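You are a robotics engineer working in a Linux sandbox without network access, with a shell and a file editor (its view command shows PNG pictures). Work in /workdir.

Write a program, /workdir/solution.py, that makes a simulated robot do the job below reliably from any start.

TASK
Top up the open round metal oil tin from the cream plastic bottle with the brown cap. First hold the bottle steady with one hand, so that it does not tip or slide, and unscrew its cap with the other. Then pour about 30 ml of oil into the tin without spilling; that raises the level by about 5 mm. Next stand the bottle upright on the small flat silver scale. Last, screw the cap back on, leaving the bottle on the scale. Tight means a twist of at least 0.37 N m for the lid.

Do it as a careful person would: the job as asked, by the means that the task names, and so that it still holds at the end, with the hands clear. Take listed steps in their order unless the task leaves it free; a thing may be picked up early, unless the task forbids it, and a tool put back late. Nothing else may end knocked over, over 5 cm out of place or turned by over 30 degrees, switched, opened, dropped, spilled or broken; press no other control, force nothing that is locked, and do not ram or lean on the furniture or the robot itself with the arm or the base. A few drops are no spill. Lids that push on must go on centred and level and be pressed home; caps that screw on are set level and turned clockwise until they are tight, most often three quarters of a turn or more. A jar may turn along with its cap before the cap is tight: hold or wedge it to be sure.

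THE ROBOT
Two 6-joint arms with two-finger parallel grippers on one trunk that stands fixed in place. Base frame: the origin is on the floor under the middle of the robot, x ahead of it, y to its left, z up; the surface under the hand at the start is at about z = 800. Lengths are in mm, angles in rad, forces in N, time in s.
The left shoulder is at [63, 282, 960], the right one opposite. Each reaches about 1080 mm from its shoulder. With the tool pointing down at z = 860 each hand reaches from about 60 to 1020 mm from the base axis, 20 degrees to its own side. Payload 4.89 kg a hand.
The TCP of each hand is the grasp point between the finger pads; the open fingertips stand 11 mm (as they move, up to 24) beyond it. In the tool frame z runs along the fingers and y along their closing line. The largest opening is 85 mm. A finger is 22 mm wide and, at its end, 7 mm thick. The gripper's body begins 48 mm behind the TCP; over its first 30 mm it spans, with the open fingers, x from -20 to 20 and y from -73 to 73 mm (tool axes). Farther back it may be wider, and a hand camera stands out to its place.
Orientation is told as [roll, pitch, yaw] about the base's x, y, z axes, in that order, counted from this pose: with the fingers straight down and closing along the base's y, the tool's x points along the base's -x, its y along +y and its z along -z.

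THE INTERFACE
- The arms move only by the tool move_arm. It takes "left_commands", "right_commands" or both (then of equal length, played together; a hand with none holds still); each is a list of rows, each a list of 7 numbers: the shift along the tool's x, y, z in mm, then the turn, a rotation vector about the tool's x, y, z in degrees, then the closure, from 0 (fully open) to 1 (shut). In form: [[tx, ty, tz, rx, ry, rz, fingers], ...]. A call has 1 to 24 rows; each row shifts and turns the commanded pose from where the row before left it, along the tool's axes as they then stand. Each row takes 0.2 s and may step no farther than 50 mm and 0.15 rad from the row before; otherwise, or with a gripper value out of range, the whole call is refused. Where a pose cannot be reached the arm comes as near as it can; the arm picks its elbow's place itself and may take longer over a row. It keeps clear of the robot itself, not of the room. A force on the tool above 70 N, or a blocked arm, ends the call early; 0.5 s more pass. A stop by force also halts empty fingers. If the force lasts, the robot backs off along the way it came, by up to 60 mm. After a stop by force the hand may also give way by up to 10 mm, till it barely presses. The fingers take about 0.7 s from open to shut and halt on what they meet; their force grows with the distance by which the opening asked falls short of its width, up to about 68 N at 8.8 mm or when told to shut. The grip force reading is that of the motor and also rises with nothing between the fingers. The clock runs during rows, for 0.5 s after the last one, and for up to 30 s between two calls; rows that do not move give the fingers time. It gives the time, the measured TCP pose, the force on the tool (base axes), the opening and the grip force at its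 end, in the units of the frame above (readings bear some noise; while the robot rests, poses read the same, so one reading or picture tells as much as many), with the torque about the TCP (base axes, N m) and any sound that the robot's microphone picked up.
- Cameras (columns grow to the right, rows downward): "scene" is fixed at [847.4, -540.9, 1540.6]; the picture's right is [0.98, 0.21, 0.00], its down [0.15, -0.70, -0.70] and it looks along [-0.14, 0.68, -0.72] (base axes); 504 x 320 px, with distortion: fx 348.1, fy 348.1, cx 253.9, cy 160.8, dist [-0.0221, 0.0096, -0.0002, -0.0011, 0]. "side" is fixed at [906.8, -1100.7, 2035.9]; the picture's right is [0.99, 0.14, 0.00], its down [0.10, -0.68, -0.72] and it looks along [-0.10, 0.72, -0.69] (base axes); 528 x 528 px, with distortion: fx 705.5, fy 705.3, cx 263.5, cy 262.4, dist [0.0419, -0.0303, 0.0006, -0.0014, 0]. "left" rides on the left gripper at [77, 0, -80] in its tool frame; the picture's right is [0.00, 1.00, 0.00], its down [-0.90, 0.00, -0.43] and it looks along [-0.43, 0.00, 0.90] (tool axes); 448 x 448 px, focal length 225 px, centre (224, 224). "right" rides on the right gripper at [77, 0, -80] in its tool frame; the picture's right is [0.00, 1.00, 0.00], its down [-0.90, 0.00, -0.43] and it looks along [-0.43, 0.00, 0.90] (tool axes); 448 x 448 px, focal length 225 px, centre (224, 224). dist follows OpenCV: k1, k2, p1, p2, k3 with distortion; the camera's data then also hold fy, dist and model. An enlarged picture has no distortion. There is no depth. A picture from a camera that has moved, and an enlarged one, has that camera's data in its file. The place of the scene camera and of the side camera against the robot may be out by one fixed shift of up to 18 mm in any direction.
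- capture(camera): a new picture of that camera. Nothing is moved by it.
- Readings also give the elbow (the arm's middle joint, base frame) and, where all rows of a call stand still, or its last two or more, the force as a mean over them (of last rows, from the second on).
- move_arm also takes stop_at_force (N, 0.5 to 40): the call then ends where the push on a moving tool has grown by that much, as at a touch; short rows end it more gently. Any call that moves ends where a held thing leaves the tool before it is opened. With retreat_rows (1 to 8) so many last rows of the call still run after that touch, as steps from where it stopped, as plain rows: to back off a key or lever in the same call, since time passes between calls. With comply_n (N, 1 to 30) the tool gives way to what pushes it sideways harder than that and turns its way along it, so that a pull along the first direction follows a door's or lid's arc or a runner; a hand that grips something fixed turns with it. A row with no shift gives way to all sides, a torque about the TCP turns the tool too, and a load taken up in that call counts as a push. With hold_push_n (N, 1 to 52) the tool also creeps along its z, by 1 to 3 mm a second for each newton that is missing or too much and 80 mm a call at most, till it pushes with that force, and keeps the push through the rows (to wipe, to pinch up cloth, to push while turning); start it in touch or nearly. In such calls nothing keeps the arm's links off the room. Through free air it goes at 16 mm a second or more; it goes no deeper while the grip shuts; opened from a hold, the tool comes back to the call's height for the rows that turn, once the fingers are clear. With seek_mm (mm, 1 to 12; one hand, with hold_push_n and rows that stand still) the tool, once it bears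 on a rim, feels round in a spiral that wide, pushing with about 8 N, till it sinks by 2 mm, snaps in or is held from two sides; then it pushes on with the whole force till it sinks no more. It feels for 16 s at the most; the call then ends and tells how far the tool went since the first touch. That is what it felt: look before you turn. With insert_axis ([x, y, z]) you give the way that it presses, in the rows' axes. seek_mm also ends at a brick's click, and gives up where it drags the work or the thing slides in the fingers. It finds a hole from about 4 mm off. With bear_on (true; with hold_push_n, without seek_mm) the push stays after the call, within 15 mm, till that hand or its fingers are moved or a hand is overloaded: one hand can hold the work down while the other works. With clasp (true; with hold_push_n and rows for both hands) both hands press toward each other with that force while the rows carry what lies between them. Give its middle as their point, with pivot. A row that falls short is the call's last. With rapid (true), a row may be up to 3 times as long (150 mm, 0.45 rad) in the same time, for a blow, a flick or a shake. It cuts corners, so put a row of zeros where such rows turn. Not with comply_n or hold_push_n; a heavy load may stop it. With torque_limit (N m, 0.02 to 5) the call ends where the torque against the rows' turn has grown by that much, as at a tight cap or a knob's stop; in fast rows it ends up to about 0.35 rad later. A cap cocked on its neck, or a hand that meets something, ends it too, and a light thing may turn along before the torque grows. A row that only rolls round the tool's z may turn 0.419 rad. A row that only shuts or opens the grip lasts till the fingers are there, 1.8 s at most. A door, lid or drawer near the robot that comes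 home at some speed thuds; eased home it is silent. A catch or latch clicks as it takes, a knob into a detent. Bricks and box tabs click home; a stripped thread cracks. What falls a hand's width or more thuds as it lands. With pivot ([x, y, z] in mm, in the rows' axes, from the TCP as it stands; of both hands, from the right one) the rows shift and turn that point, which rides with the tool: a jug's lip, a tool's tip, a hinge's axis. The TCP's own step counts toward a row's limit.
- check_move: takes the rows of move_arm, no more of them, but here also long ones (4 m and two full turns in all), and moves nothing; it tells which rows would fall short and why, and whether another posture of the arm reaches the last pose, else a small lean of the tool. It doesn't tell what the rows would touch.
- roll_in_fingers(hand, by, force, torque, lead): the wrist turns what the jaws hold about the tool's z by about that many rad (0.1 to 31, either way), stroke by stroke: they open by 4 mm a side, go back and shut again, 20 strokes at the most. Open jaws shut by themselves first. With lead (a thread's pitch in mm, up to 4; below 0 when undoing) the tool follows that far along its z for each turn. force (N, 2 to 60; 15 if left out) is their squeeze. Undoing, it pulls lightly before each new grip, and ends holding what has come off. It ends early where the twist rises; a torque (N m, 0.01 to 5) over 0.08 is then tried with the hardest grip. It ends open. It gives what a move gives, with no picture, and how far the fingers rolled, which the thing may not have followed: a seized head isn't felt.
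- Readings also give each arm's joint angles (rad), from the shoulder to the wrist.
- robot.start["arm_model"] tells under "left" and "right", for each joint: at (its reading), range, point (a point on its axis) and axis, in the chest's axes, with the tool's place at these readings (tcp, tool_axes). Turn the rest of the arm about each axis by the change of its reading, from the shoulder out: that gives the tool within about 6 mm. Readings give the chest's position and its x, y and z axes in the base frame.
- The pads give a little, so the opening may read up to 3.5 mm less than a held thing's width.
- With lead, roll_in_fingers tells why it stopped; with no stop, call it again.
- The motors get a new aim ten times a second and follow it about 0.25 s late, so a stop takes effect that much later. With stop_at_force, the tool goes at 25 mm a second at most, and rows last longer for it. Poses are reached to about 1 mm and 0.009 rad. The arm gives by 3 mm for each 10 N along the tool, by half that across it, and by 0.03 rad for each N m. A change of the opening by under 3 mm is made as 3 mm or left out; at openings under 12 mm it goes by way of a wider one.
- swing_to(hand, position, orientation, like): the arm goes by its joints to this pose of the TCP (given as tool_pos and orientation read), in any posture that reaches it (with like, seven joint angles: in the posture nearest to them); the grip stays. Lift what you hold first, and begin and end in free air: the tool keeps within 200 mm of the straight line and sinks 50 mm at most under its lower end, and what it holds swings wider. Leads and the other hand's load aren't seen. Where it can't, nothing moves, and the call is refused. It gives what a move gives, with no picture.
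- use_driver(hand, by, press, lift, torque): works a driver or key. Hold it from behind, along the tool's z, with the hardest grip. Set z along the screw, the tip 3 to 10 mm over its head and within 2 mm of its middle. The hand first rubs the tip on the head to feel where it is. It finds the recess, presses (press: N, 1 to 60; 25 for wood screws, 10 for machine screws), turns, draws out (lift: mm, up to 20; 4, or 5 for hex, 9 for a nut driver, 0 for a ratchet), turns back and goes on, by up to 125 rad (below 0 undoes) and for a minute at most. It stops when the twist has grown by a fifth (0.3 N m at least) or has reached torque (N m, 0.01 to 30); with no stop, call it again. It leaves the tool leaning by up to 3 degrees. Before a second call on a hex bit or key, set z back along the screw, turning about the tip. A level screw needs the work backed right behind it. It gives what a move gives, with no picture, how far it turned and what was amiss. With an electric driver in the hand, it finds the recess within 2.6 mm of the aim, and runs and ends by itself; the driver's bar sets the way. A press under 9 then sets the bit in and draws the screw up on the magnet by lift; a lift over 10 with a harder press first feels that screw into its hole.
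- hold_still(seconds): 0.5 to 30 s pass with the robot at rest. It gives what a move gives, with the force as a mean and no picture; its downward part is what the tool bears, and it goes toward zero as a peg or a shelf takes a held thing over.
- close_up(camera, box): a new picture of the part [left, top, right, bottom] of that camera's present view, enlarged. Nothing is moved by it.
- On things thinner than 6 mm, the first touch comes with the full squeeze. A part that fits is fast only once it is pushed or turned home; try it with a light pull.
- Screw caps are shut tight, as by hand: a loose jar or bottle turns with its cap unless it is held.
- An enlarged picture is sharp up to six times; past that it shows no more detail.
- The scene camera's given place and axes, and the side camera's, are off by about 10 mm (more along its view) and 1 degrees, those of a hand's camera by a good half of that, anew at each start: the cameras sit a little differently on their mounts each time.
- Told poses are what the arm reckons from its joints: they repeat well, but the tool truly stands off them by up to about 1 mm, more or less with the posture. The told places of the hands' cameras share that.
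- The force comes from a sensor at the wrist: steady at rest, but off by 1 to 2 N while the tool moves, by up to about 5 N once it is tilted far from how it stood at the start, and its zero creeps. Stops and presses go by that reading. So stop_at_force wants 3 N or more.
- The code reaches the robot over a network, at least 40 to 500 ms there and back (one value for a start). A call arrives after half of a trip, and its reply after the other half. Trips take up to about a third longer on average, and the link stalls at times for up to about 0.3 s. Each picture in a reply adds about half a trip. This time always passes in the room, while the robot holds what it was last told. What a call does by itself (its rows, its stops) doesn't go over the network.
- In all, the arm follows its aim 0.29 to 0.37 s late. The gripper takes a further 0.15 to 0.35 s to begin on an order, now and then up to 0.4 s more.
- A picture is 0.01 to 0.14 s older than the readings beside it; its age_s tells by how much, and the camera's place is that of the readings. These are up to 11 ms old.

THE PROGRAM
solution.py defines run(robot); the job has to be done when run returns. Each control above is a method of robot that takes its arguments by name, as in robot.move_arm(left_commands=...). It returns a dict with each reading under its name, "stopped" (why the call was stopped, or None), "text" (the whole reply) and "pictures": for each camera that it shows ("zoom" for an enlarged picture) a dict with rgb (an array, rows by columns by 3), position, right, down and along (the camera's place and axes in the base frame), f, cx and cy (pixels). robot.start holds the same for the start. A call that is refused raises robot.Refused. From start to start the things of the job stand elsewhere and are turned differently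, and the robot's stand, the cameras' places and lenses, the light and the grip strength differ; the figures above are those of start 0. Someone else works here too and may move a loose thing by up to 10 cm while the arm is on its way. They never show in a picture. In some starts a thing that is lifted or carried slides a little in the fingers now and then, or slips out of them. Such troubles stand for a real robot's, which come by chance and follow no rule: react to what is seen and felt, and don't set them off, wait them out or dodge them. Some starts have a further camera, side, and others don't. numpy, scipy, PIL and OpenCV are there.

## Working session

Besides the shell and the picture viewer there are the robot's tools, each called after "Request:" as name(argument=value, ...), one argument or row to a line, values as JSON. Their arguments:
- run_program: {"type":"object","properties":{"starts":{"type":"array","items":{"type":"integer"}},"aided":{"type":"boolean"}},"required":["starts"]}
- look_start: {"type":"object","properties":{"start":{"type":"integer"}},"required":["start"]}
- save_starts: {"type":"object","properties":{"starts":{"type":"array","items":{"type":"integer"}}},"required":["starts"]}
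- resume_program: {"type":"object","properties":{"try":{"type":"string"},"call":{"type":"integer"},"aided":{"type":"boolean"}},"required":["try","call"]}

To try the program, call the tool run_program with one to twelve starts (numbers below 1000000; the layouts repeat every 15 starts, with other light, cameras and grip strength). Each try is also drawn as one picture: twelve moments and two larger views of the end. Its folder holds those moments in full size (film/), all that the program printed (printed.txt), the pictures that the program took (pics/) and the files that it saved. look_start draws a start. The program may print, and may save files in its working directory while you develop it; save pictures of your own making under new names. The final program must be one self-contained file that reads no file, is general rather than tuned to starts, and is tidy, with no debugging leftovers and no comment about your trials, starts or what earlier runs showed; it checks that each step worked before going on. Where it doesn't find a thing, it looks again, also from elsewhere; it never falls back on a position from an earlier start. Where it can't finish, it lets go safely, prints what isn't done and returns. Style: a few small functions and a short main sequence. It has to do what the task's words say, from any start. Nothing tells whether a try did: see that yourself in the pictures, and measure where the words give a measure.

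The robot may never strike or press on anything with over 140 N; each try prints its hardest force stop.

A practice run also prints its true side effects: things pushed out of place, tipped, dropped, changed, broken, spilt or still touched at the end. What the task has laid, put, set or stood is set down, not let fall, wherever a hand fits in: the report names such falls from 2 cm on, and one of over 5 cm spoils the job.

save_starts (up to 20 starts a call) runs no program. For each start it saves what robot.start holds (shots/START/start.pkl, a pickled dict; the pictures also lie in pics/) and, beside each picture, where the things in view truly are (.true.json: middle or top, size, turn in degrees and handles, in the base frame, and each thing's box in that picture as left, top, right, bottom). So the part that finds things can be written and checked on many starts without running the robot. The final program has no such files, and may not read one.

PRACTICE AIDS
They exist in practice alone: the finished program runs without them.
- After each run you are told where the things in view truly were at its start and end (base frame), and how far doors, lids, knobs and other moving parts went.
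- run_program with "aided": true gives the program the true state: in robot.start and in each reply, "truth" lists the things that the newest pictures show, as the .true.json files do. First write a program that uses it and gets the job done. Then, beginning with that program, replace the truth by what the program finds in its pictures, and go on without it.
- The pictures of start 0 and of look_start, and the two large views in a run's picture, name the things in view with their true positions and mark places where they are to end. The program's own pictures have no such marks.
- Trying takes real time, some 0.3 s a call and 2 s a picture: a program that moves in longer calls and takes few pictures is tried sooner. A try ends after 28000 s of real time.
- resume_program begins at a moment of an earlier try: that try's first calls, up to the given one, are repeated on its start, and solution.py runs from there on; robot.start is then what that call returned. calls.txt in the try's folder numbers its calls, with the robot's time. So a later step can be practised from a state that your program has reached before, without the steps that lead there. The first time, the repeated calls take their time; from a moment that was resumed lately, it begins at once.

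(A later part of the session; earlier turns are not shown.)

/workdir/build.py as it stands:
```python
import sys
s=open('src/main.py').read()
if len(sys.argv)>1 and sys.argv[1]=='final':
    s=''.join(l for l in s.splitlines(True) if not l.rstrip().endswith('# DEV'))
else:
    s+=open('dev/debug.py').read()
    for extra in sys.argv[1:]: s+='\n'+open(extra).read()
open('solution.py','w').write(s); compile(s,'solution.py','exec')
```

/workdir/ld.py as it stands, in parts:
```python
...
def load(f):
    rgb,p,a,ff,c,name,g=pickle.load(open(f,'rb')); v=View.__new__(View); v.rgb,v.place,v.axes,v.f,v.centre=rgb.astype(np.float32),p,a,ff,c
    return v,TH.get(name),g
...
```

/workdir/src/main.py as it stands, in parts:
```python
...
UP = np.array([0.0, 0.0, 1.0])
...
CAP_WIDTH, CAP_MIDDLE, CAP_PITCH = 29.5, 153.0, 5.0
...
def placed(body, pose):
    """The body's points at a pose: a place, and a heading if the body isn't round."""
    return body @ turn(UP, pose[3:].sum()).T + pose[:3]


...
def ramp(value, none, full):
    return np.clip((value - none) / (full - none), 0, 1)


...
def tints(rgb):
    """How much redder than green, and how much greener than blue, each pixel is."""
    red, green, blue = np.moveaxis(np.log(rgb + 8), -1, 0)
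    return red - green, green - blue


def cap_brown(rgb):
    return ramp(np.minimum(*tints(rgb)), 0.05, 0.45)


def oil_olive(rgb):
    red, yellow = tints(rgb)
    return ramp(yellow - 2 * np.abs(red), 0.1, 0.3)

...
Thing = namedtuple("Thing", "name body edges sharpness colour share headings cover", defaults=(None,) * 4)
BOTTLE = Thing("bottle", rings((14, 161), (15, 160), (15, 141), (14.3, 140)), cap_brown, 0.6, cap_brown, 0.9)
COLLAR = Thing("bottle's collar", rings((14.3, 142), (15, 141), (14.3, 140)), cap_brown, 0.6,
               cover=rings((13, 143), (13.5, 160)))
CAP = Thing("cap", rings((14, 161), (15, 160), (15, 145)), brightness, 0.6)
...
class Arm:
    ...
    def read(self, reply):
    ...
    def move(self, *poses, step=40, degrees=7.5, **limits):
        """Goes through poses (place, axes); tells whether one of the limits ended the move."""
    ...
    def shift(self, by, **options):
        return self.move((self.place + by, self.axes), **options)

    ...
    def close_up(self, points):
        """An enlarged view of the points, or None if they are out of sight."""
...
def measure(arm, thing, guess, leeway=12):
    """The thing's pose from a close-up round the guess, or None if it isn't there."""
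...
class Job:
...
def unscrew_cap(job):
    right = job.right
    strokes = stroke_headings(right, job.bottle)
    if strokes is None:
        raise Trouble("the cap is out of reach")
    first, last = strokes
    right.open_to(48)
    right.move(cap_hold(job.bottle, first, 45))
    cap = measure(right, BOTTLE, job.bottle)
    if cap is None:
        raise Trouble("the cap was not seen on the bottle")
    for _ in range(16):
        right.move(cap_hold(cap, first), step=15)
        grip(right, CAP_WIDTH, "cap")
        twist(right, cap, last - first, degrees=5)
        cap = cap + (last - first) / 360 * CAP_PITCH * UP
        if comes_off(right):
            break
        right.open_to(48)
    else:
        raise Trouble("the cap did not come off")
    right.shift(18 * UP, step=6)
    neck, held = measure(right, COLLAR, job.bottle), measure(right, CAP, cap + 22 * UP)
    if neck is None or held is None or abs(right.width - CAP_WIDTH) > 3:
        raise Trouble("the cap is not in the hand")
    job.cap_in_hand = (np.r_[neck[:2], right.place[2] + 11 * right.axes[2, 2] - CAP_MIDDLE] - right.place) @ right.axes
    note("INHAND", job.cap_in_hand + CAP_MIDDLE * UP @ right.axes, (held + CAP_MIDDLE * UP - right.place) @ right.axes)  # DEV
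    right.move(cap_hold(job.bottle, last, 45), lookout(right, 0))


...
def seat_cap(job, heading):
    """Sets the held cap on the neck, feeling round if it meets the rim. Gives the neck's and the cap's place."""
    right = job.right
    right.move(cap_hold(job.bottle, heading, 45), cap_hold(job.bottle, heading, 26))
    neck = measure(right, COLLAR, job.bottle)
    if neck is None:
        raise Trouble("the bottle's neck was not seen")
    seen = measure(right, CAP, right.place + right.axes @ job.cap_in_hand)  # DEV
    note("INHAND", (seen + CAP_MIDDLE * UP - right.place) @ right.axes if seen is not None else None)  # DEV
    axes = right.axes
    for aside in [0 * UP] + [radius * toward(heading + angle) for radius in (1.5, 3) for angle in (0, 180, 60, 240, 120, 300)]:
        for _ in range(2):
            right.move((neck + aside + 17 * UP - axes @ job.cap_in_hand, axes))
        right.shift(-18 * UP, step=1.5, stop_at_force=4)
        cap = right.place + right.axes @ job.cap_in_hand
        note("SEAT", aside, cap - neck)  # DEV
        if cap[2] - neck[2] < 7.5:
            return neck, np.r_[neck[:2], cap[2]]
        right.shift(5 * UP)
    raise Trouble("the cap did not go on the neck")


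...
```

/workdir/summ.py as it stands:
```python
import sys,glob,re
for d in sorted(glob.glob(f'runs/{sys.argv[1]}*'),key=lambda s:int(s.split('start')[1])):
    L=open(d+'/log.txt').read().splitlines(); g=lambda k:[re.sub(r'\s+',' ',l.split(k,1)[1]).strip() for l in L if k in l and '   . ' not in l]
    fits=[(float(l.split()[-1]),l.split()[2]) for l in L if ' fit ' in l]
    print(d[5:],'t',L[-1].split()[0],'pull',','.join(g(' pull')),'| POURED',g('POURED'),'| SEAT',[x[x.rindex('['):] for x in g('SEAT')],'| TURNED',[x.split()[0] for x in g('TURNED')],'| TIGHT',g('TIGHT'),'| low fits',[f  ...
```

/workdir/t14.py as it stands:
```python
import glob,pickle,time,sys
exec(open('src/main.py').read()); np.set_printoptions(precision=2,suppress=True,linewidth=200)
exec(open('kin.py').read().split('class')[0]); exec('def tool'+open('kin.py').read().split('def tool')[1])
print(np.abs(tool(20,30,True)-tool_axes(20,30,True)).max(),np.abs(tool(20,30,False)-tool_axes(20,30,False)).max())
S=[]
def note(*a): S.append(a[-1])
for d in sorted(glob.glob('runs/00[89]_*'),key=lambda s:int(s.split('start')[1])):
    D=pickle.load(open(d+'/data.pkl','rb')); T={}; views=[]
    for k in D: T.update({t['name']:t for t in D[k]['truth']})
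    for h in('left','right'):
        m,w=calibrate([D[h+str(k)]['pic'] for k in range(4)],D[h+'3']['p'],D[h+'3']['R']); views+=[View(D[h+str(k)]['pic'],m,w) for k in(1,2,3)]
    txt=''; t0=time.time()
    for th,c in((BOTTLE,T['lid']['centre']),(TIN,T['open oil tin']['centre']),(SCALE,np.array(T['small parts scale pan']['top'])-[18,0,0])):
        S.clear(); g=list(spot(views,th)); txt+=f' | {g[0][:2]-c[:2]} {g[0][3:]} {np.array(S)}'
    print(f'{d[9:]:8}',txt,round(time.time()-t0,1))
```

```bash
cd /workdir && python - <<'E'
s=open('src/main.py').read()
s=s.replace('''def cap_brown(rgb):
    return ramp(np.minimum(*tints(rgb)), 0.05, 0.45)
''','''def cap_brown(rgb):
    return ramp(np.minimum(*tints(rgb)), 0.05, 0.45)


def redness(rgb):
    return ramp(tints(rgb)[0], 0.05, 0.3)
''')
s=s.replace('(14.3, 140)), cap_brown, 0.6, cap_brown, 0.9)','(14.3, 140)), redness, 0.6, cap_brown, 0.9)')
s=s.replace('(14.3, 140)), cap_brown, 0.6,\n','(14.3, 140)), redness, 0.6,\n')
s=s.replace('''    neck, held = measure(right, COLLAR, job.bottle), measure(right, CAP, cap + 22 * UP)
    if neck is None or held is None or abs''','''    neck = measure(right, COLLAR, job.bottle)
    measure(right, CAP, cap + 22 * UP)  # DEV
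    if neck is None or abs''')
s=s.replace('''    note("INHAND", job.cap_in_hand + CAP_MIDDLE * UP @ right.axes, (held + CAP_MIDDLE * UP - right.place) @ right.axes)  # DEV
''','''    note("INHAND", job.cap_in_hand + CAP_MIDDLE * UP @ right.axes)  # DEV
''')
open('src/main.py','w').write(s)
E
python build.py && python t14.py
```

```text
1.1102230246251565e-16 1.1102230246251565e-16
start0    | [-4.5 -4.5] [] [0.24 0.05 0.05] | [ 0.5 -3. ] [] [0.36 0.14 0.13] | [ 2.5 -2.5] [0.] [0.66 0.44 0.39] 0.4
start1    | [-3. -1.] [] [0.36 0.09 0.05] | [6.  1.5] [] [0.48 0.26 0.13] | [0. 0.] [0.] [0.67 0.45 0.38] 0.4
start2    | [-0.5 -0.5] [] [0.34 0.09 0.04] | [ 0. -1.] [] [0.65 0.28 0.28] | [0.  2.5] [0.] [0.74 0.47 0.38] 0.5
start3    | [-1. -1.] [] [0.13 0.03 0.03] | [2.5 1. ] [] [0.69 0.21 0.16] | [-2.5  2.5] [0.] [0.66 0.41 0.22] 0.4
start4    | [ 1.  -0.5] [] [0.29 0.07 0.05] | [2. 4.] [] [0.52 0.19 0.12] | [-2.5  2.5] [0.] [0.65 0.45 0.38] 0.4
start5    | [-1.5 -0.5] [] [0.22 0.07 0.03] | [ 0.5 -1. ] [] [0.64 0.28 0.21] | [-2.5  2.5] [0.] [0.59 0.41 0.4 ] 0.4
start6    | [ 0.5 -0.5] [] [0.28 0.07 0.04] | [ 2.5 -0.5] [] [0.51 0.31 0.23] | [-2.5  0. ] [0.] [0.7  0.4  0.34] 0.5
start7    | [-0.5 -1. ] [] [0.17 0.06 0.02] | [ 3.5 -0.5] [] [0.61 0.28 0.22] | [0.  2.5] [0.] [0.7  0.47 0.37] 0.4
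start8    | [-3.5 -0.5] [] [0.26 0.05 0.02] | [ 1. -2.] [] [0.57 0.31 0.21] | [-2.5  0. ] [0.] [0.56 0.39 0.35] 0.4
start10   | [-1.5 -1. ] [] [0.23 0.11 0.08] | [-5.  1.] [] [0.43 0.37 0.26] | [2.5 0. ] [0.] [0.6  0.39 0.36] 0.5
start11   | [-3.5 -2. ] [] [0.3  0.03 0.03] | [-3.5 -3. ] [] [0.55 0.23 0.16] | [-12.5   2.5] [0.] [0.55 0.32 0.29] 0.5
start12   | [-1.  -2.5] [] [0.31 0.05 0.04] | [2.5 0. ] [] [0.57 0.26 0.21] | [-2.5  0. ] [0.] [0.69 0.44 0.42] 0.5
start13   | [-4.  0.] [] [0.33 0.09 0.02] | [-5.  1.] [] [0.5  0.25 0.18] | [0. 0.] [0.] [0.66 0.46 0.38] 0.5
start14   | [-1.5  0. ] [] [0.15 0.03 0.02] | [3.5 0. ] [] [0.62 0.31 0.19] | [0. 0.] [0.] [0.72 0.47 0.32] 0.4
```

Request:
run_program(
  starts=[30,33],
)

```text
start 30: the program ran to its end; ended at 279 s after 248 calls; force stops 0; side effects: none; picture: runs/014_start30/film.png
truly, at the start (base frame, mm): bottle of rust guard oil middle [812.0, 137.0, 879.0], turned 17.0 degrees; open oil tin middle [977.0, 118.0, 820.0], turned 131.0 degrees; small parts scale pan top [953.0, -100.0, 818.0], turned -90.0 degrees; steel parts tray middle [550.0, 145.0, 817.0], turned -90.0 degrees; cleaning sponge middle [640.0, -180.0, 816.0]; lid middle [812.0, 137.0, 953.0], turned 17.0 degrees; round boring tool bit middle [527.0, -15.0, 806.0], turned -90.0 degrees; round boring tool bit middle [617.0, -15.0, 806.0], turned -90.0 degrees; spanner middle [793.0, -120.0, 804.0], turned -89.0 degrees
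truly, at the end (base frame, mm): bottle of rust guard oil middle [920.0, -96.0, 897.0], turned 8.0 degrees; open oil tin middle [977.0, 118.0, 820.0], turned 131.0 degrees; small parts scale pan top [953.0, -100.0, 818.0], turned -90.0 degrees; lid middle [920.0, -96.0, 972.0], turned 48.0 degrees; spanner middle [793.0, -120.0, 804.0], turned -89.0 degrees; small parts scale tare button middle [849.0, -155.0, 819.0], slid to -0.0 (shut 0.0, open 2.0); small parts scale middle [935.0, -100.0, 809.0], turned -90.0 degrees; round boring tool bit middle [617.0, -15.0, 806.0], turned -90.0 degrees; cleaning sponge middle [640.0, -180.0, 816.0]; round boring tool bit middle [527.0, -15.0, 806.0], turned -90.0 degrees; oiling brush middle [600.0, -500.0, 808.0], turned -90.0 degrees; steel parts tray middle [550.0, 145.0, 817.0], turned -90.0 degrees; nozzle of the short torch neck middle [810.0, -483.0, 809.0], turned -148.0 degrees; nozzle of the long torch neck middle [796.0, -510.0, 809.0], turned -128.0 degrees; short torch neck middle [843.0, -501.0, 809.0], turned -148.0 degrees; bag of torch necks and nozzles middle [864.0, -511.0, 805.0]
truly, parts that move: small parts scale tare button slides from 0 (shut) to 2 (open) mm: -0 at the start, -0 to -0 on the way, -0 at the end; bearing ring of the feed bracket turns from 0 (shut) to 360 (open) degrees: 0 at the start, 0 to 0 on the way, 0 at the end; wing nut of the short-handled threaded sleeve turns from -1440 (shut) to 7743 (open) degrees: -0.3 at the start, -0.3 to -0.3 on the way, -0.3 at the end; lead screw turns from 0 (shut) to -24840 (open) degrees: -0 at the start, -0 to -0 on the way, -0 at the end

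start 33: the program ran to its end; ended at 258 s after 240 calls; force stops 0; side effects: none; picture: runs/014_start33/film.png
truly, at the start (base frame, mm): bottle of rust guard oil middle [620.0, -144.0, 879.0], turned 25.0 degrees; open oil tin middle [810.0, 184.0, 820.0], turned 55.0 degrees; small parts scale pan top [903.0, -150.0, 818.0], turned -90.0 degrees; lid middle [620.0, -144.0, 953.0], turned 25.0 degrees; steel parts tray middle [500.0, 95.0, 817.0], turned -90.0 degrees; cleaning sponge middle [590.0, -230.0, 816.0]; oiling brush middle [550.0, -550.0, 808.0], turned -90.0 degrees
truly, at the end (base frame, mm): bottle of rust guard oil middle [875.0, -144.0, 897.0], turned 40.0 degrees; open oil tin middle [810.0, 184.0, 820.0], turned 55.0 degrees; small parts scale pan top [903.0, -150.0, 818.0], turned -90.0 degrees; lid middle [875.0, -144.0, 972.0], turned 75.0 degrees; spanner middle [743.0, -170.0, 804.0], turned -89.0 degrees; small parts scale tare button middle [799.0, -205.0, 819.0], slid to -0.0 (shut 0.0, open 2.0); small parts scale middle [885.0, -150.0, 809.0], turned -90.0 degrees; cleaning sponge middle [590.0, -230.0, 816.0]; round boring tool bit middle [567.0, -65.0, 806.0], turned -90.0 degrees; round boring tool bit middle [477.0, -65.0, 806.0], turned -90.0 degrees; steel parts tray middle [500.0, 95.0, 817.0], turned -90.0 degrees; nozzle of the short torch neck middle [760.0, -532.0, 809.0], turned -148.0 degrees; oiling brush middle [550.0, -550.0, 808.0], turned -90.0 degrees; nozzle of the long torch neck middle [746.0, -560.0, 809.0], turned -128.0 degrees; short torch neck middle [793.0, -551.0, 809.0], turned -148.0 degrees; bag of torch necks and nozzles middle [814.0, -561.0, 805.0]
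truly, parts that move: small parts scale tare button slides from 0 (shut) to 2 (open) mm: -0 at the start, -0 to -0 on the way, -0 at the end; bearing ring of the feed bracket turns from 0 (shut) to 360 (open) degrees: 0 at the start, 0 to 0 on the way, 0 at the end; wing nut of the short-handled threaded sleeve turns from -1440 (shut) to 7743 (open) degrees: -0.3 at the start, -0.3 to -0.3 on the way, -0.3 at the end; lead screw turns from 0 (shut) to -24840 (open) degrees: -0 at the start, -0 to -0 on the way, -0 at the end
```

```bash
cd /workdir && python summ.py 014; grep -v '   \. ' runs/014_start33/log.txt | sed -n '/unscrew/,$p'
```

```text
014_start30 t 279.4 pull -8.3,-5.4,-5.0,-6.6,-0.1 | POURED ['29.0 roll 92.75703819150544'] | SEAT ['[ 0.07 -0.22 14.05]', '[ 1.02 2.51 14.02]', '[-0.56 -2.09 14.05]', '[-0.94 1.7 4.79]'] | TURNED ['254'] | TIGHT ['[0. 0.3 0.36 0.39 0.4 0.43]'] | low fits [(0.33, '10'), (0.32, '17')] 
014_start33 t 257.9 pull -6.2,-7.1,-6.4,-5.2,0.1 | POURED ['27.8 roll 92.62519966086886'] | SEAT ['[-0.25 0.74 14.05]', '[1.58 1.65 4.67]'] | TURNED ['256'] | TIGHT ['[0.08 0.34 0.39 0.42 0.44 0.5 ]'] | low fits [(0.33, '10'), (0.39, '17')] 
  26.4 == unscrew_cap
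  29.7    fit 8 right bottle [ 620.47 -143.8   800.57] d [ 1.52 -0.43  0.47] 0.76
  39.7    pull -6.2
  52.8    pull -7.1
  65.8    pull -6.4
  79.1    pull -5.2
  92.2    pull 0.1
  93.5    fit 9 right bottle's collar [ 619.86 -142.96  800.08] d [ 0.9   0.4  -0.02] 1.0
  93.5    fit 10 right cap [ 618.22 -141.96  825.83] d [-2.25  1.84 -0.91] 0.33
  93.5 INHAND [ 0.04  0.88 10.99]
  95.8 == pour_oil
  97.5    fit 11 left bottle's collar [ 619.1  -142.63  870.97] d [-0.6   0.37  0.27] 0.89
 105.4    fit 12 right tin [809.5  185.76 799.26] d [-3.7   3.09 -3.48] 0.96
 105.4 START -166.5053017874138
 138.4 POUR 86.6 0.8 0.1
 142.7 POUR 90.6 4.8 4.4
 143.7 POUR 90.6 6.8 2.1
 144.8 POUR 90.6 9.6 2.5
 145.8 POUR 90.6 11.9 2.3
 146.9 POUR 90.6 12.9 0.9
 147.9 POUR 91.1 14.3 1.5
 149.0 POUR 91.1 16.1 1.6
 150.0 POUR 91.1 18.1 2.0
 151.0 POUR 91.1 19.3 1.1
 152.1 POUR 91.6 20.4 1.1
 153.2 POUR 92.1 21.5 1.0
 154.2 POUR 92.6 24.7 3.2
 155.2 POUR 92.6 27.5 2.8
 156.3 POUR 92.6 29.7 2.0
 160.4 POURED 27.8 roll 92.62519966086886
 163.7    fit 13 left bottle's collar [800.24 297.16 866.38] d [-3.36 -0.64 -3.02] 0.82
 166.7 == stand_on_scale
 166.7    spot scale 875.0 -150.0 0 0.837
 166.7    fit 14 right scale [ 880.74 -150.01  800.62   -0.01] d [ 5.74 -0.01  0.62 -0.01] 0.92
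 176.0    fit 15 left bottle's collar [ 873.46 -143.83  818.3 ] d [0.93 0.47 0.3 ] 0.91
 179.4 == screw_cap_on
 181.8    fit 16 right bottle's collar [ 874.8  -143.4   818.07] d [ 1.34  0.43 -0.23] 1.0
 181.8    fit 17 right cap [ 871.72 -146.81  843.87] d [-2.67 -2.6  -0.16] 0.39
 181.8 INHAND None
 185.5 SEAT [0. 0. 0.] [-0.25  0.74 14.05]
 191.1 SEAT [0.51 1.41 0.  ] [1.58 1.65 4.67]
 251.1 TIGHT [0.08 0.34 0.39 0.42 0.44 0.5 ]
 251.1 TURNED 256 [0.   0.   1.12]
 252.2    fit 18 left bottle [ 873.3  -142.35  818.78] d [-0.16  1.48  0.47] 0.67
 252.2 == let_go
```

View /workdir/runs/014_start33/film.png

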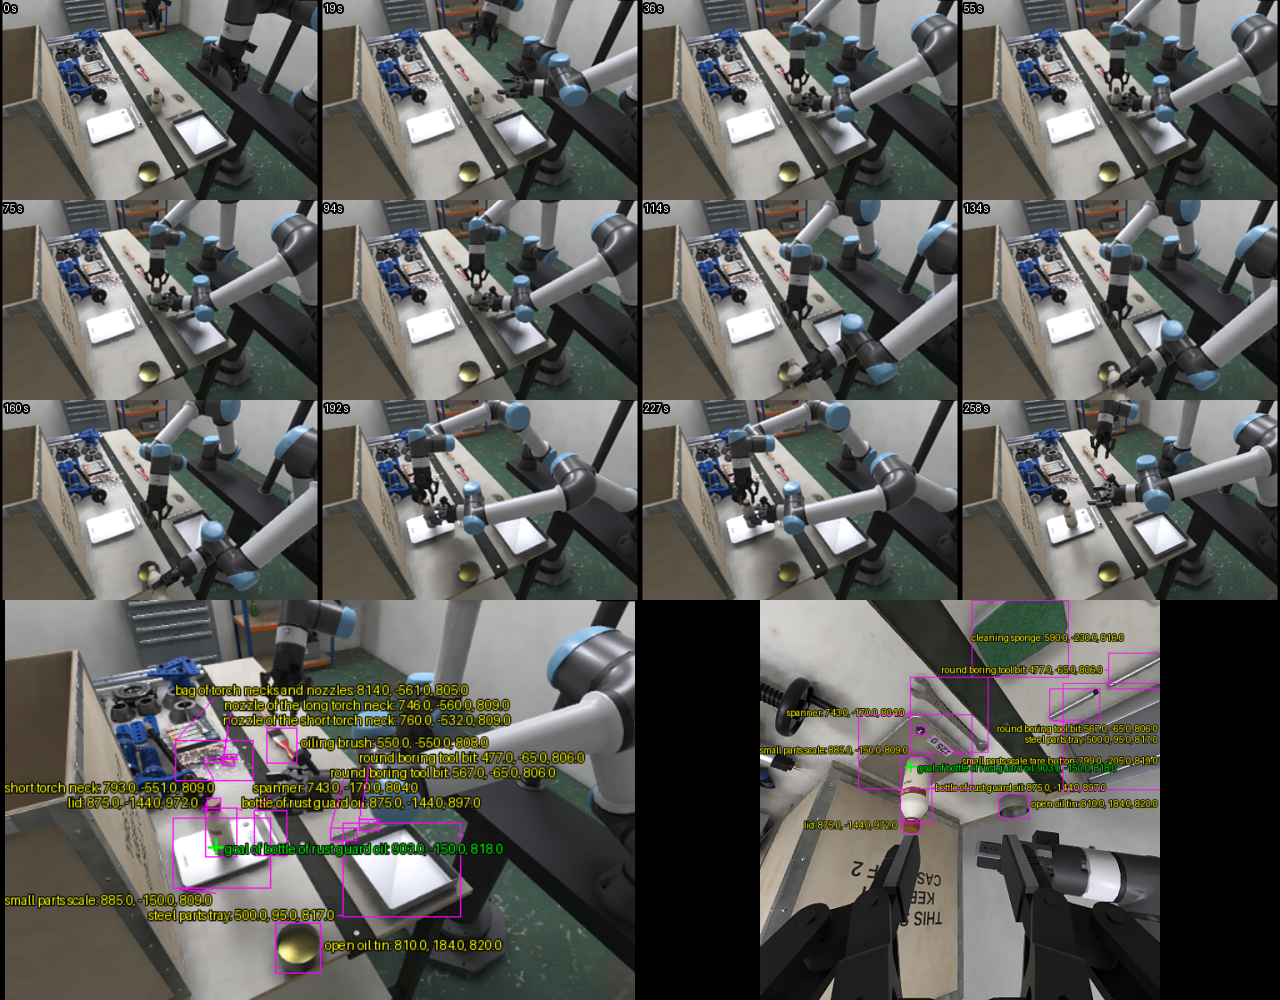

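```bash
cd /workdir && python - <<'E'
import json,glob
for f in sorted(glob.glob('shots/0/pics/*.true.json'))[:4]:
    j=json.load(open(f))
    for t in (j if isinstance(j,list) else j.get('things',j.get('truth',[]))):
        if any(k in t['name'] for k in('scale','bottle','lid','tin')): print(f[-22:],t)
E
grep -v '   \. ' runs/014_start30/log.txt | sed -n '/unscrew/,$p' | grep -v POUR; cat kin.py t13.py
```

```text
ics/000_left.true.json {'name': 'bottle of rust guard oil', 'centre': [812.0, 137.0, 879.0], 'size': [56.0, 56.0, 158.0], 'yaw': 17.0, 'tilt': 0, 'foot_top_z': [800.0, 958.0], 'box': [125, 258, 162, 323]}
ics/000_left.true.json {'name': 'open oil tin', 'centre': [977.0, 118.0, 820.0], 'size': [90.0, 90.0, 40.0], 'yaw': 131.0, 'tilt': 0, 'foot_top_z': [800.0, 840.0], 'box': [127, 311, 170, 352]}
ics/000_left.true.json {'name': 'small parts scale pan', 'top': [953.0, -100.0, 818.0], 'size': [146.0, 140.0], 'yaw': -90.0}
ics/000_left.true.json {'name': 'lid', 'centre': [812.0, 137.0, 953.0], 'size': [30.0, 30.0, 16.0], 'yaw': 17.0, 'tilt': 0, 'foot_top_z': [945.0, 961.0]}
ics/000_left.true.json {'name': 'small parts scale tare button', 'centre': [849.0, -155.0, 819.0], 'handles': [[849.0, -155.0, 821.0]], 'moves': 'slides', 'axis': [0.0, 0.0, -1.0], 'now': -0.0, 'shut_open': [0.0, 2.0], 'box': [6, 284, 16, 292]}
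cs/000_right.true.json {'name': 'bottle of rust guard oil', 'centre': [812.0, 137.0, 879.0], 'size': [56.0, 56.0, 158.0], 'yaw': 17.0, 'tilt': 0, 'foot_top_z': [800.0, 958.0], 'box': [342, 278, 406, 348]}
cs/000_right.true.json {'name': 'open oil tin', 'centre': [977.0, 118.0, 820.0], 'size': [90.0, 90.0, 40.0], 'yaw': 131.0, 'tilt': 0, 'foot_top_z': [800.0, 840.0]}
cs/000_right.true.json {'name': 'small parts scale pan', 'top': [953.0, -100.0, 818.0], 'size': [146.0, 140.0], 'yaw': -90.0}
cs/000_right.true.json {'name': 'lid', 'centre': [812.0, 137.0, 953.0], 'size': [30.0, 30.0, 16.0], 'yaw': 17.0, 'tilt': 0, 'foot_top_z': [945.0, 961.0], 'box': [389, 340, 415, 360]}
cs/000_right.true.json {'name': 'small parts scale tare button', 'centre': [849.0, -155.0, 819.0], 'handles': [[849.0, -155.0, 821.0]], 'moves': 'slides', 'axis': [0.0, 0.0, -1.0], 'now': -0.0, 'shut_open': [0.0, 2.0], 'box': [221, 302, 229, 308]}
cs/000_scene.true.json {'name': 'bottle of rust guard oil', 'centre': [812.0, 137.0, 879.0], 'size': [56.0, 56.0, 158.0], 'yaw': 17.0, 'tilt': 0, 'foot_top_z': [800.0, 958.0], 'box': [291, 135, 316, 180]}
cs/000_scene.true.json {'name': 'open oil tin', 'centre': [977.0, 118.0, 820.0], 'size': [90.0, 90.0, 40.0], 'yaw': 131.0, 'tilt': 0, 'foot_top_z': [800.0, 840.0], 'box': [344, 165, 382, 201]}
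cs/000_scene.true.json {'name': 'small parts scale pan', 'top': [953.0, -100.0, 818.0], 'size': [146.0, 140.0], 'yaw': -90.0}
cs/000_scene.true.json {'name': 'lid', 'centre': [812.0, 137.0, 953.0], 'size': [30.0, 30.0, 16.0], 'yaw': 17.0, 'tilt': 0, 'foot_top_z': [945.0, 961.0], 'box': [300, 126, 313, 138]}
cs/000_scene.true.json {'name': 'small parts scale tare button', 'centre': [849.0, -155.0, 819.0], 'handles': [[849.0, -155.0, 821.0]], 'moves': 'slides', 'axis': [0.0, 0.0, -1.0], 'now': -0.0, 'shut_open': [0.0, 2.0], 'box': [299, 262, 307, 270]}
ics/000_side.true.json {'name': 'bottle of rust guard oil', 'centre': [812.0, 137.0, 879.0], 'size': [56.0, 56.0, 158.0], 'yaw': 17.0, 'tilt': 0, 'foot_top_z': [800.0, 958.0], 'box': [291, 237, 316, 287]}
ics/000_side.true.json {'name': 'open oil tin', 'centre': [977.0, 118.0, 820.0], 'size': [90.0, 90.0, 40.0], 'yaw': 131.0, 'tilt': 0, 'foot_top_z': [800.0, 840.0], 'box': [351, 267, 390, 306]}
ics/000_side.true.json {'name': 'small parts scale pan', 'top': [953.0, -100.0, 818.0], 'size': [146.0, 140.0], 'yaw': -90.0}
ics/000_side.true.json {'name': 'lid', 'centre': [812.0, 137.0, 953.0], 'size': [30.0, 30.0, 16.0], 'yaw': 17.0, 'tilt': 0, 'foot_top_z': [945.0, 961.0], 'box': [299, 227, 312, 240]}
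ics/000_side.true.json {'name': 'small parts scale tare button', 'centre': [849.0, -155.0, 819.0], 'handles': [[849.0, -155.0, 821.0]], 'moves': 'slides', 'axis': [0.0, 0.0, -1.0], 'now': -0.0, 'shut_open': [0.0, 2.0], 'box': [301, 367, 309, 374]}
  27.2 == unscrew_cap
  32.0    fit 8 right bottle [811.83 136.98 800.98] d [0.1  0.25 1.73] 0.83
  42.1    pull -8.3
  56.0    pull -5.4
  69.2    pull -5.0
  82.6    pull -6.6
  96.3    pull -0.1
  97.6    fit 9 right bottle's collar [812.13 137.49 800.61] d [0.4  0.76 1.35] 0.98
  97.6    fit 10 right cap [810.32 120.56 831.5 ] d [ -1.52 -16.42   4.35] 0.33
  97.6 INHAND [-0.92 -0.48 11.43]
 101.5 == pour_oil
 103.2    fit 11 left bottle's collar [811.91 137.22 870.17] d [-0.79 -0.08  0.77] 0.88
 109.7    fit 12 right tin [977.56 120.85 799.02] d [-2.55  4.79 -0.84] 1.0
 109.7 START -163.88328367111572
 171.9    fit 13 left bottle's collar [972.16 231.2  869.87] d [-0.24 -1.3   0.67] 0.93
 176.1 == stand_on_scale
 176.1    spot scale 927.5 -97.5 0 0.778
 176.1    fit 14 right scale [928.23 -99.47 802.81   0.13] d [ 0.73 -1.97  2.81  0.13] 0.93
 185.4    fit 15 left bottle's collar [919.52 -94.29 817.57] d [-0.13  0.05 -0.43] 0.93
 188.9 == screw_cap_on
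 191.7    fit 16 right bottle's collar [920.89 -94.65 818.48] d [ 1.37 -0.37  0.91] 1.0
 191.7    fit 17 right cap [ 916.31 -109.05  847.67] d [ -3.24 -16.19   3.93] 0.32
 191.7 INHAND None
 195.8 SEAT [0. 0. 0.] [ 0.07 -0.22 14.05]
 200.2 SEAT [0.41 1.44 0.  ] [ 1.02  2.51 14.02]
 204.8 SEAT [-0.41 -1.44  0.  ] [-0.56 -2.09 14.05]
 210.7 SEAT [-1.04  1.08  0.  ] [-0.94  1.7   4.79]
 271.8 TIGHT [0.   0.3  0.36 0.39 0.4  0.43]
 271.8 TURNED 254 [0.   0.   1.26]
 273.0    fit 18 left bottle [920.38 -95.38 817.53] d [ 0.85 -1.09 -0.04] 0.74
 273.0 == let_go
import pickle,numpy as np
from scipy.spatial.transform import Rotation as Rot
R0=np.diag([-1.,1.,-1.])
def ori(r): return Rot.from_euler('xyz',r).as_matrix()@R0
def rv(v): return Rot.from_rotvec(v).as_matrix()
def rod(a,t):
    K=np.array([[0,-a[2],a[1]],[a[2],0,-a[0]],[-a[1],a[0],0]])
    return np.eye(3)+np.sin(t)*K+(1-np.cos(t))*K@K
class Chain:
    def __init__(s,start,hand):
        m=start['arm_model'][hand]; s.idx=[i for i,r in enumerate(m['range']) if r[1]>r[0]]
        c=np.array(start['chest position'])
        s.at=np.array(m['at'])[s.idx]; s.rng=np.array(m['range'])[s.idx]
        s.pt=np.array(m['point'])[s.idx]+c; s.ax=np.array(m['axis'])[s.idx]; s.ax/=np.linalg.norm(s.ax,axis=1)[:,None]
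        s.p0=np.array(m['tcp'])+c; s.R0=Rot.from_matrix(np.array(m['tool_axes']).T).as_matrix()
    def fk(s,q):
        R=np.eye(3);t=np.zeros(3);P=[];A=[]
        for a,p,d in zip(s.ax,s.pt,q-s.at):
            P.append(R@p+t);A.append(R@a)
            Q=rod(a,d); t=t+R@(p-Q@p); R=R@Q
        return R@s.p0+t,R@s.R0,np.array(P),np.array(A)
    def ik(s,p,R,q,it=60):
        q=np.array(q,float)
        for k in range(it):
            pp,RR,P,A=s.fk(q)
            e=np.r_[p-pp,300*Rot.from_matrix(R@RR.T).as_rotvec()]
            if np.linalg.norm(e)<0.05: break
            J=np.r_[np.cross(A,pp-P).T,300*A.T]
            d=J.T@np.linalg.solve(J@J.T+25*np.eye(6),e)
            q=np.clip(q+d*min(1,0.3/np.abs(d).max()),s.rng[:,0],s.rng[:,1])
        return q,np.linalg.norm(e)
def tool(heading,lean,cam_up):
    """tool z leaning 'lean' deg from straight down toward heading; y level"""
    h,l=np.radians([heading,lean])
    z=np.array([np.cos(h)*np.sin(l),np.sin(h)*np.sin(l),-np.cos(l)])
    x=np.array([np.cos(h)*np.cos(l),np.sin(h)*np.cos(l),np.sin(l)])*(1 if cam_up else -1)
    return np.c_[x,np.cross(z,x),z]
exec(open('kin.py').read())
s=pickle.load(open('shots/0/start.pkl','rb')); L,R=Chain(s,'left'),Chain(s,'right')
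np.set_printoptions(precision=2,suppress=True,linewidth=200)
print(L.rng.T)
qL=[0,0.3,1.8,0.2,-1.1,0]; qR=np.array(s['right_joint angles'])[R.idx]
def rng(ch,q0,f,hs,h0):
    q,e=ch.ik(*f(h0),q0,200); ok=[]
    for part in([h for h in hs if h>=h0],[h for h in hs[::-1] if h<h0]):
        qq=q
        for h in part:
            qq,e=ch.ik(*f(h),qq,60)
            if e<0.5: ok.append(h)
    return (min(ok),max(ok)) if ok else None
for b in [(620,-144,800),(560,-200,800),(600,250,800),(700,330,800),(824,36,800),(900,40,800),(920,140,800),(900,240,800),(935,-100,818),(935,-50,818),(885,-150,818),(835,-100,818),(920,-100,818),(945,-110,818)]:
    b=np.array(b,float); hl=np.degrees(np.arctan2(b[1]-420,b[0]-60))
    def fr(h,dz=0): Q=tool(h,25,False); return b+[0,0,153+dz]-11*Q[:,2],Q
    print(b,round(hl),'left',rng(L,qL,lambda h:(b+[0,0,83],tool(h,80,True)),list(range(-80,41,5)),5*round(hl/5)),'left up',rng(L,qL,lambda h:(b+[0,0,150],tool(h,80,True)),list(range(-80,41,5)),5*round(hl/5)),'right',rng(R,qR,fr,list(range(-40,131,5)),20),'above',rng(R,qR,lambda h:fr(h,45),list(range(-40,131,5)),20))
for t in [(977,118),(954,126),(950,159),(914,217),(813,241),(751,218),(870,76),(900,300),(1000,200),(700,100),(800,-20)]:
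    t=np.array([*t,800.])
    def fv(h,lean=32):
        Q=tool(h,lean,False); d=np.array([np.cos(np.radians(h)),np.sin(np.radians(h)),0]); return t-235*d+[0,0,215]-Q@[77,0,-80],Q
    def fp(h,roll):
        Q0=tool(h,80,True); Q=Q0@rv([0,0,np.radians(roll)]); a=Q@Q0.T@[0,0,1]; e=np.array([np.sin(np.radians(h)),-np.cos(np.radians(h)),0])
        return t-(12+100*max(0,1-roll/40))*e+[0,0,max(97,(65 if roll<25 else 25)+158*a[2]+28*np.sin(np.radians(roll)))]-75*a,Q
    print(t,'view',rng(R,qR,fv,list(range(0,101,5)),40),'pour',[rng(L,qL,lambda h:fp(h,r),list(range(-40,41,5)),0) for r in(0,45,90,115)])
print(L.ik(np.array([620,310,1070.]),tool(-48,58,True),qL,200))
```

```bash
cd /workdir; head -3 runs/014_start30/calls.txt | cut -c1-200; awk '{print}' runs/014_start30/calls.txt | cut -c1-110 | sed -n '178,200p'; head -4 runs/014_start30/log.txt | cut -c1-200; grep mount runs/014_start3[03]/log.txt; sed -n '/screw_cap_on/,$p' runs/014_start30/log.txt | head -60 | cut -c1-170
```

```text
1 2.5 s move_arm
2 2.6 s capture
3 6.3 s swing_to
178 164.4 s move_arm
179 164.5 s close_up
180 165.9 s move_arm
181 168.6 s move_arm
182 168.7 s close_up
183 171.9 s move_arm
184 172.1 s capture
185 172.2 s close_up
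186 176.1 s move_arm
187 176.2 s capture
188 176.6 s close_up
189 180.6 s move_arm
190 184.1 s move_arm
191 185.4 s move_arm
192 185.5 s capture
193 185.7 s close_up
194 186.8 s move_arm
195 188.9 s move_arm
196 189.0 s check_move
197 191.7 s move_arm
198 191.8 s capture
199 192.0 s close_up
200 192.2 s close_up
   0.0       . l [ 512.7  227.1 1129.8] F [0. 0. 0.] T [0. 0. 0.] w 85.1  
   0.0       . r [ 523.  -201.1 1140.2] F [0. 0. 0.] T [0. 0. 0.] w 85.1  
   0.0 == find_things
   2.5       . r [ 639.8 -279.4 1100.4] F [-0.4 -0.2 -0.4] T [ 0.05 -0.04 -0.02] w 85.1  
runs/014_start30/log.txt:  15.2 left mount [-0.29  0.71 11.99  0.12 -0.12  0.3 ] [1.05 1.   0.95]
runs/014_start30/log.txt:  15.2 right mount [-4.3   4.93  7.7   0.12 -0.12  0.01] [1.01 1.01 0.98]
runs/014_start30/log.txt: 264.6       . r [918.9 -99.  983. ] F [ 0.1 -0.3 -0.4] T [ 0.06  0.03 -0.05] w 29.1 stopped in row 7 (right hand): the torque grew by the amount asked; the commanded pose is now the measured one {'stopped in row 7 (right hand)': 'the torque grew by the amount asked; the commanded pose is now the measured one'}
runs/014_start33/log.txt:  14.8 left mount [ 0.24  0.64  3.28  0.06 -0.14 -0.27] [1.02 1.   0.99]
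runs/014_start33/log.txt:  14.8 right mount [-0.33 -0.77  8.62  0.13 -0.01  0.27] [1.01 1.   0.98]
runs/014_start33/log.txt: 244.3       . r [ 871.8 -147.3  982. ] F [-2.  -0.8 -1.2] T [ 0.14 -0.29 -0.15] w 29.1 stopped in row 7 (right hand): the torque grew by the amount asked; the commanded pose is now the measured one {'stopped in row 7 (right hand)': 'the torque grew by the amount asked; the commanded pose is now the measured one'}
 188.9 == screw_cap_on
 191.7       . r [ 919.1  -98.8 1006.7] F [0.  0.2 0.3] T [-0.04  0.    0.01] w 29.1  
 191.7    fit 16 right bottle's collar [920.89 -94.65 818.48] d [ 1.37 -0.37  0.91] 1.0
 191.7    fit 17 right cap [ 916.31 -109.05  847.67] d [ -3.24 -16.19   3.93] 0.32
 191.7 INHAND None
 193.2       . r [ 920.2 -100.7  998.8] F [-0.1  0.3 -0.1] T [-0.04 -0.03 -0.01] w 29.1  
 194.1       . r [ 920.3 -100.8  998.5] F [-0.1  0.5 -0.1] T [-0.05 -0.02 -0.01] w 29.1  
 195.8       . r [ 920.6 -100.5  995.5] F [0.  0.  0.8] T [-0.01 -0.02  0.  ] w 29.1 stopped in row 5 (right hand): the force on the tool changed by as much as was asked;
 195.8 SEAT [0. 0. 0.] [ 0.07 -0.22 14.05]
 196.7       . r [ 920.6 -100.6 1000.5] F [-0.4  0.5 -0.3] T [-0.04 -0.07 -0.03] w 29.1  
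 197.6       . r [921.2 -98.4 998.3] F [-0.1  0.5  0.1] T [-0.06 -0.02  0.  ] w 29.1  
 198.6       . r [920.5 -99.  998. ] F [ 0.1  0.2 -0.3] T [-0.01  0.01  0.  ] w 29.1  
 200.2       . r [920.4 -99.3 995.4] F [0.7 0.1 1.1] T [-0.02  0.06  0.04] w 29.1 stopped in row 5 (right hand): the force on the tool changed by as much as was asked; th
 200.2 SEAT [0.41 1.44 0.  ] [ 1.02  2.51 14.02]
 201.2       . r [ 920.   -99.2 1000.3] F [ 0.4  0.1 -0.2] T [0.   0.02 0.01] w 29.1  
 202.1       . r [ 920.4 -102.2  998.4] F [0.  0.4 0.3] T [-0.06  0.   -0.02] w 29.1  
 203.0       . r [ 920.4 -102.2  998.3] F [0.3 0.5 0.2] T [-0.07  0.02  0.  ] w 29.1  
 204.8       . r [ 920.3 -102.3  995.5] F [-0.1  0.3  0.8] T [-0.04  0.    0.  ] w 29.1 stopped in row 6 (right hand): the force on the tool changed by as much as was ask
 204.8 SEAT [-0.41 -1.44  0.  ] [-0.56 -2.09 14.05]
 205.9       . r [ 920.4 -102.2 1000.4] F [0.3 0.4 0.1] T [-0.06  0.04  0.  ] w 29.1  
 206.8       . r [919.  -99.3 998.3] F [0.3 0.  0. ] T [0.   0.02 0.02] w 29.1  
 207.7       . r [919.9 -99.1 998.7] F [0.  0.  0.1] T [0.   0.   0.01] w 29.1  
 210.7       . r [919.6 -99.6 986.2] F [0.3 0.1 1.3] T [-0.12 -0.03  0.04] w 29.1 stopped in row 12 (right hand): the force on the tool changed by as much as was asked; t
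 210.7 SEAT [-1.04  1.08  0.  ] [-0.94  1.7   4.79]
 212.0       . r [919.6 -99.6 986.2] F [0.32 0.16 0.59] T [-0.01  0.    0.03] w 47.6  
 213.1       . r [919.5 -98.5 986.2] F [ 0.2 -0.3  0.2] T [0.05 0.02 0.02] w 47.6  
 215.7       . r [919.5 -98.5 986.2] F [ 0.2  -0.05  0.33] T [0.01 0.01 0.02] w 29.1  
 221.2       . r [916.  -96.  985.3] F [ 2.8 -0.1 -0.5] T [ 0.13 -0.02  0.07] w 29.1  
 222.6       . r [916.  -94.9 985.4] F [ 0.65 -0.48 -0.51] T [ 0.1  -0.05  0.05] w 47.6  
 224.9       . r [918.8 -99.9 986.6] F [-0.1  0.1  0.5] T [-0.02 -0.01 -0.01] w 47.6  
 226.4       . r [ 919.  -100.2  986.2] F [0.21 0.16 0.15] T [ 0.   -0.02 -0.01] w 29.1  
 231.9       . r [915.2 -95.6 985.2] F [ 0.7 -3.1 -0.6] T [-0.24 -0.05  0.02] w 29.1  
 233.3       . r [915.  -94.7 985.3] F [ 0.3  -1.33 -0.52] T [0.08 0.   0.06] w 47.9  
 235.8       . r [919.1 -98.8 985.3] F [ 0.  -0.1  0.4] T [ 0.    0.   -0.01] w 47.9  
 237.9       . r [919.3 -99.2 985.2] F [ 0.13 -0.11  0.35] T [0.02 0.01 0.01] w 29.1  
 244.3       . r [916.  -96.2 984.8] F [ 0.6 -0.4 -0.7] T [0.11 0.18 0.07] w 29.1  
 245.6       . r [916.1 -96.2 985.6] F [ 0.12 -0.18 -1.46] T [ 0.04 -0.01  0.04] w 47.9  
 247.9       . r [918.9 -99.3 983.3] F [-0.2 -0.3  0.1] T [ 0.04 -0.03  0.  ] w 47.9  
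 250.9       . r [919.7 -98.9 984.2] F [-0.1  -0.13  0.56] T [-0.04  0.03  0.  ] w 29.1  
 256.5       . r [916.2 -96.2 983.3] F [-0.4 -0.3 -0.7] T [0.03 0.15 0.07] w 29.1  
 258.2       . r [916.2 -96.1 983.3] F [ 0.13 -0.23 -0.75] T [0.06 0.03 0.04] w 47.6  
 260.5       . r [920.1 -99.1 982.8] F [ 0.  -0.2  0.1] T [0.01 0.   0.  ] w 47.6  
 262.2       . r [919.8 -99.  983. ] F [-0.77  0.28  0.45] T [-0.02  0.11  0.03] w 29.1  
 264.6       . r [918.9 -99.  983. ] F [ 0.1 -0.3 -0.4] T [ 0.06  0.03 -0.05] w 29.1 stopped in row 7 (right hand): the torque grew by the amount asked; the commanded pos
 265.6       . r [918.8 -98.8 982.9] F [-0.1 -0.1 -0.2] T [ 0.03 -0.01  0.05] w 29.1  
 266.5       . r [918.5 -98.9 982.9] F [ 0.7 -0.4 -0.3] T [0.03 0.03 0.35] w 29.1  
 267.4       . r [918.4 -98.7 982.9] F [ 0.6 -0.5 -0.2] T [0.03 0.01 0.41] w 29.1  
 268.3       . r [918.2 -98.8 982.9] F [ 0.7 -0.6 -0.3] T [0.03 0.   0.44] w 29.1  
 269.3       . r [918.1 -98.7 982.9] F [ 0.8 -0.5 -0.3] T [ 0.04 -0.03  0.45] w 29.1  
 270.2       . r [918.  -98.7 982.8] F [ 0.9 -0.1  0.1] T [-0.03  0.03  0.48] w 29.1  
 271.8       . r [917.9 -98.6 982.5] F [ 0.65 -0.26 -0.24] T [0.09 0.01 0.05] w 47.9  
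 271.8 TIGHT [0.   0.3  0.36 0.39 0.4  0.43]
 271.8 TURNED 254 [0.   0.   1.26]
 273.0       . r [ 918.7  -98.3 1027.7] F [ 0.3 -0.1 -0.2] T [0.01 0.03 0.02] w 47.6  
 273.0    fit 18 left bottle [920.38 -95.38 817.53] d [ 0.85 -1.09 -0.04] 0.74
 273.0 == let_go
 276.0       . r [ 639.5 -280.5 1100.1] F [0.3 0.2 0.1] T [-0.03  0.04  0.02] w 47.9  
 277.5       . l [918.8 -94.5 900.6] F [ 0.8  -1.63  8.22] T [0.65 0.98 0.06] w 85.1  
 279.4       . l [ 808.5  -27.3 1030. ] F [ 1.2 -1.   8.1] T [ 0.6   0.95 -0.01] w 85.1  
```

```bash
cd /workdir && cut -c1-60 runs/014_start30/calls.txt | sed -n '200,203p;232,242p'; cat > dev/x_seek.py <<'E'

def run(robot):
    job = Job(robot); left, right = job.left, job.right
    left.mount, left.white = np.array([-0.29,0.71,11.99,0.12,-0.12,0.3]), np.array([1.05,1,0.95])
    right.mount, right.white = np.array([-4.3,4.93,7.7,0.12,-0.12,0.01]), np.array([1.01,1.01,0.98])
    left.closure = right.closure = 1.0
    neck = np.array([920.89,-94.65,818.48]); axes = right.axes
    inhand = np.array([-0.92,-0.48,11.43]) - CAP_MIDDLE*UP@axes
    for aside in ([0,0,0],[2.5,0,0],[0,-1.5,0],[-3,0,0]):
        right.move((neck + aside + 17*UP - axes@inhand, axes))
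        right.shift(-18*UP, step=1.5, stop_at_force=3)
        note("TOUCH", right.place + right.axes@inhand - neck)
        r = robot.move_arm(right_commands=[[0,0,0,0,0,0,1]]*2, hold_push_n=5, seek_mm=5, insert_axis=(-UP@right.axes).tolist())
        right.read(r); note("SEEK", right.place + right.axes@inhand - neck, r["text"][:600].replace("\n"," | "))
        right.close_up(placed(CAP.body, neck+8*UP)); left.close_up(placed(CAP.body, neck+8*UP))
        right.shift(20*UP, step=3)
E
python build.py dev/x_seek.py
```

```text
200 192.2 s close_up
201 193.2 s move_arm
202 194.1 s move_arm
203 195.8 s move_arm
232 258.2 s move_arm
233 260.5 s move_arm
234 262.2 s move_arm
235 264.6 s move_arm
236 265.6 s move_arm
237 266.5 s move_arm
238 267.4 s move_arm
239 268.3 s move_arm
240 269.3 s move_arm
241 270.2 s move_arm
242 271.8 s move_arm
```

Request:
resume_program(
  try="014_start30",
  call=197,
)

```text
start 30: the program ran to its end; ended at 240 s after 29 calls; force stops 0; side effects: oil bottle is still touched; oil bottle/cap is still touched; picture: runs/015_start30/film.png
truly, at the start (base frame, mm): bottle of rust guard oil middle [812.0, 137.0, 879.0], turned 17.0 degrees; open oil tin middle [977.0, 118.0, 820.0], turned 131.0 degrees; small parts scale pan top [953.0, -100.0, 818.0], turned -90.0 degrees; steel parts tray middle [550.0, 145.0, 817.0], turned -90.0 degrees; cleaning sponge middle [640.0, -180.0, 816.0]; lid middle [812.0, 137.0, 953.0], turned 17.0 degrees; round boring tool bit middle [527.0, -15.0, 806.0], turned -90.0 degrees; round boring tool bit middle [617.0, -15.0, 806.0], turned -90.0 degrees; spanner middle [793.0, -120.0, 804.0], turned -89.0 degrees
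truly, at the end (base frame, mm): bottle of rust guard oil middle [920.0, -95.0, 897.0], turned 9.0 degrees; open oil tin middle [977.0, 118.0, 820.0], turned 131.0 degrees; small parts scale pan top [953.0, -100.0, 818.0], turned -90.0 degrees; lid middle [920.0, -94.0, 994.0], turned -55.0 degrees; small parts scale middle [935.0, -100.0, 809.0], turned -90.0 degrees; small parts scale tare button middle [849.0, -155.0, 819.0], slid to -0.0 (shut 0.0, open 2.0); spanner middle [793.0, -120.0, 804.0], turned -89.0 degrees; cleaning sponge middle [640.0, -180.0, 816.0]; feed bracket with lead screw middle [1024.0, -396.0, 845.0], turned 10.0 degrees; bearing ring of the feed bracket middle [1073.0, -372.0, 846.0], turned to 0.0 degrees (shut 0.0, open 360.0); round boring tool bit middle [617.0, -15.0, 806.0], turned -90.0 degrees; wing nut of the short-handled threaded sleeve middle [1051.0, -466.0, 836.0], turned to -0.3 degrees (shut -1440.0, open 7743.0); round boring tool bit middle [527.0, -15.0, 806.0], turned -90.0 degrees; nozzle of the short torch neck middle [810.0, -483.0, 809.0], turned -148.0 degrees; lead screw middle [971.0, -506.0, 838.0], turned to -0.0 degrees (shut 0.0, open -24840.0); blue coupler of the feed motor middle [1276.0, -309.0, 813.0], turned -62.0 degrees
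truly, parts that move: small parts scale tare button slides from 0 (shut) to 2 (open) mm: -0 at the start, -0 to -0 on the way, -0 at the end; bearing ring of the feed bracket turns from 0 (shut) to 360 (open) degrees: 0 at the start, 0 to 0 on the way, 0 at the end; wing nut of the short-handled threaded sleeve turns from -1440 (shut) to 7743 (open) degrees: -0.3 at the start, -0.3 to -0.3 on the way, -0.3 at the end; lead screw turns from 0 (shut) to -24840 (open) degrees: -0 at the start, -0 to -0 on the way, -0 at the end
```

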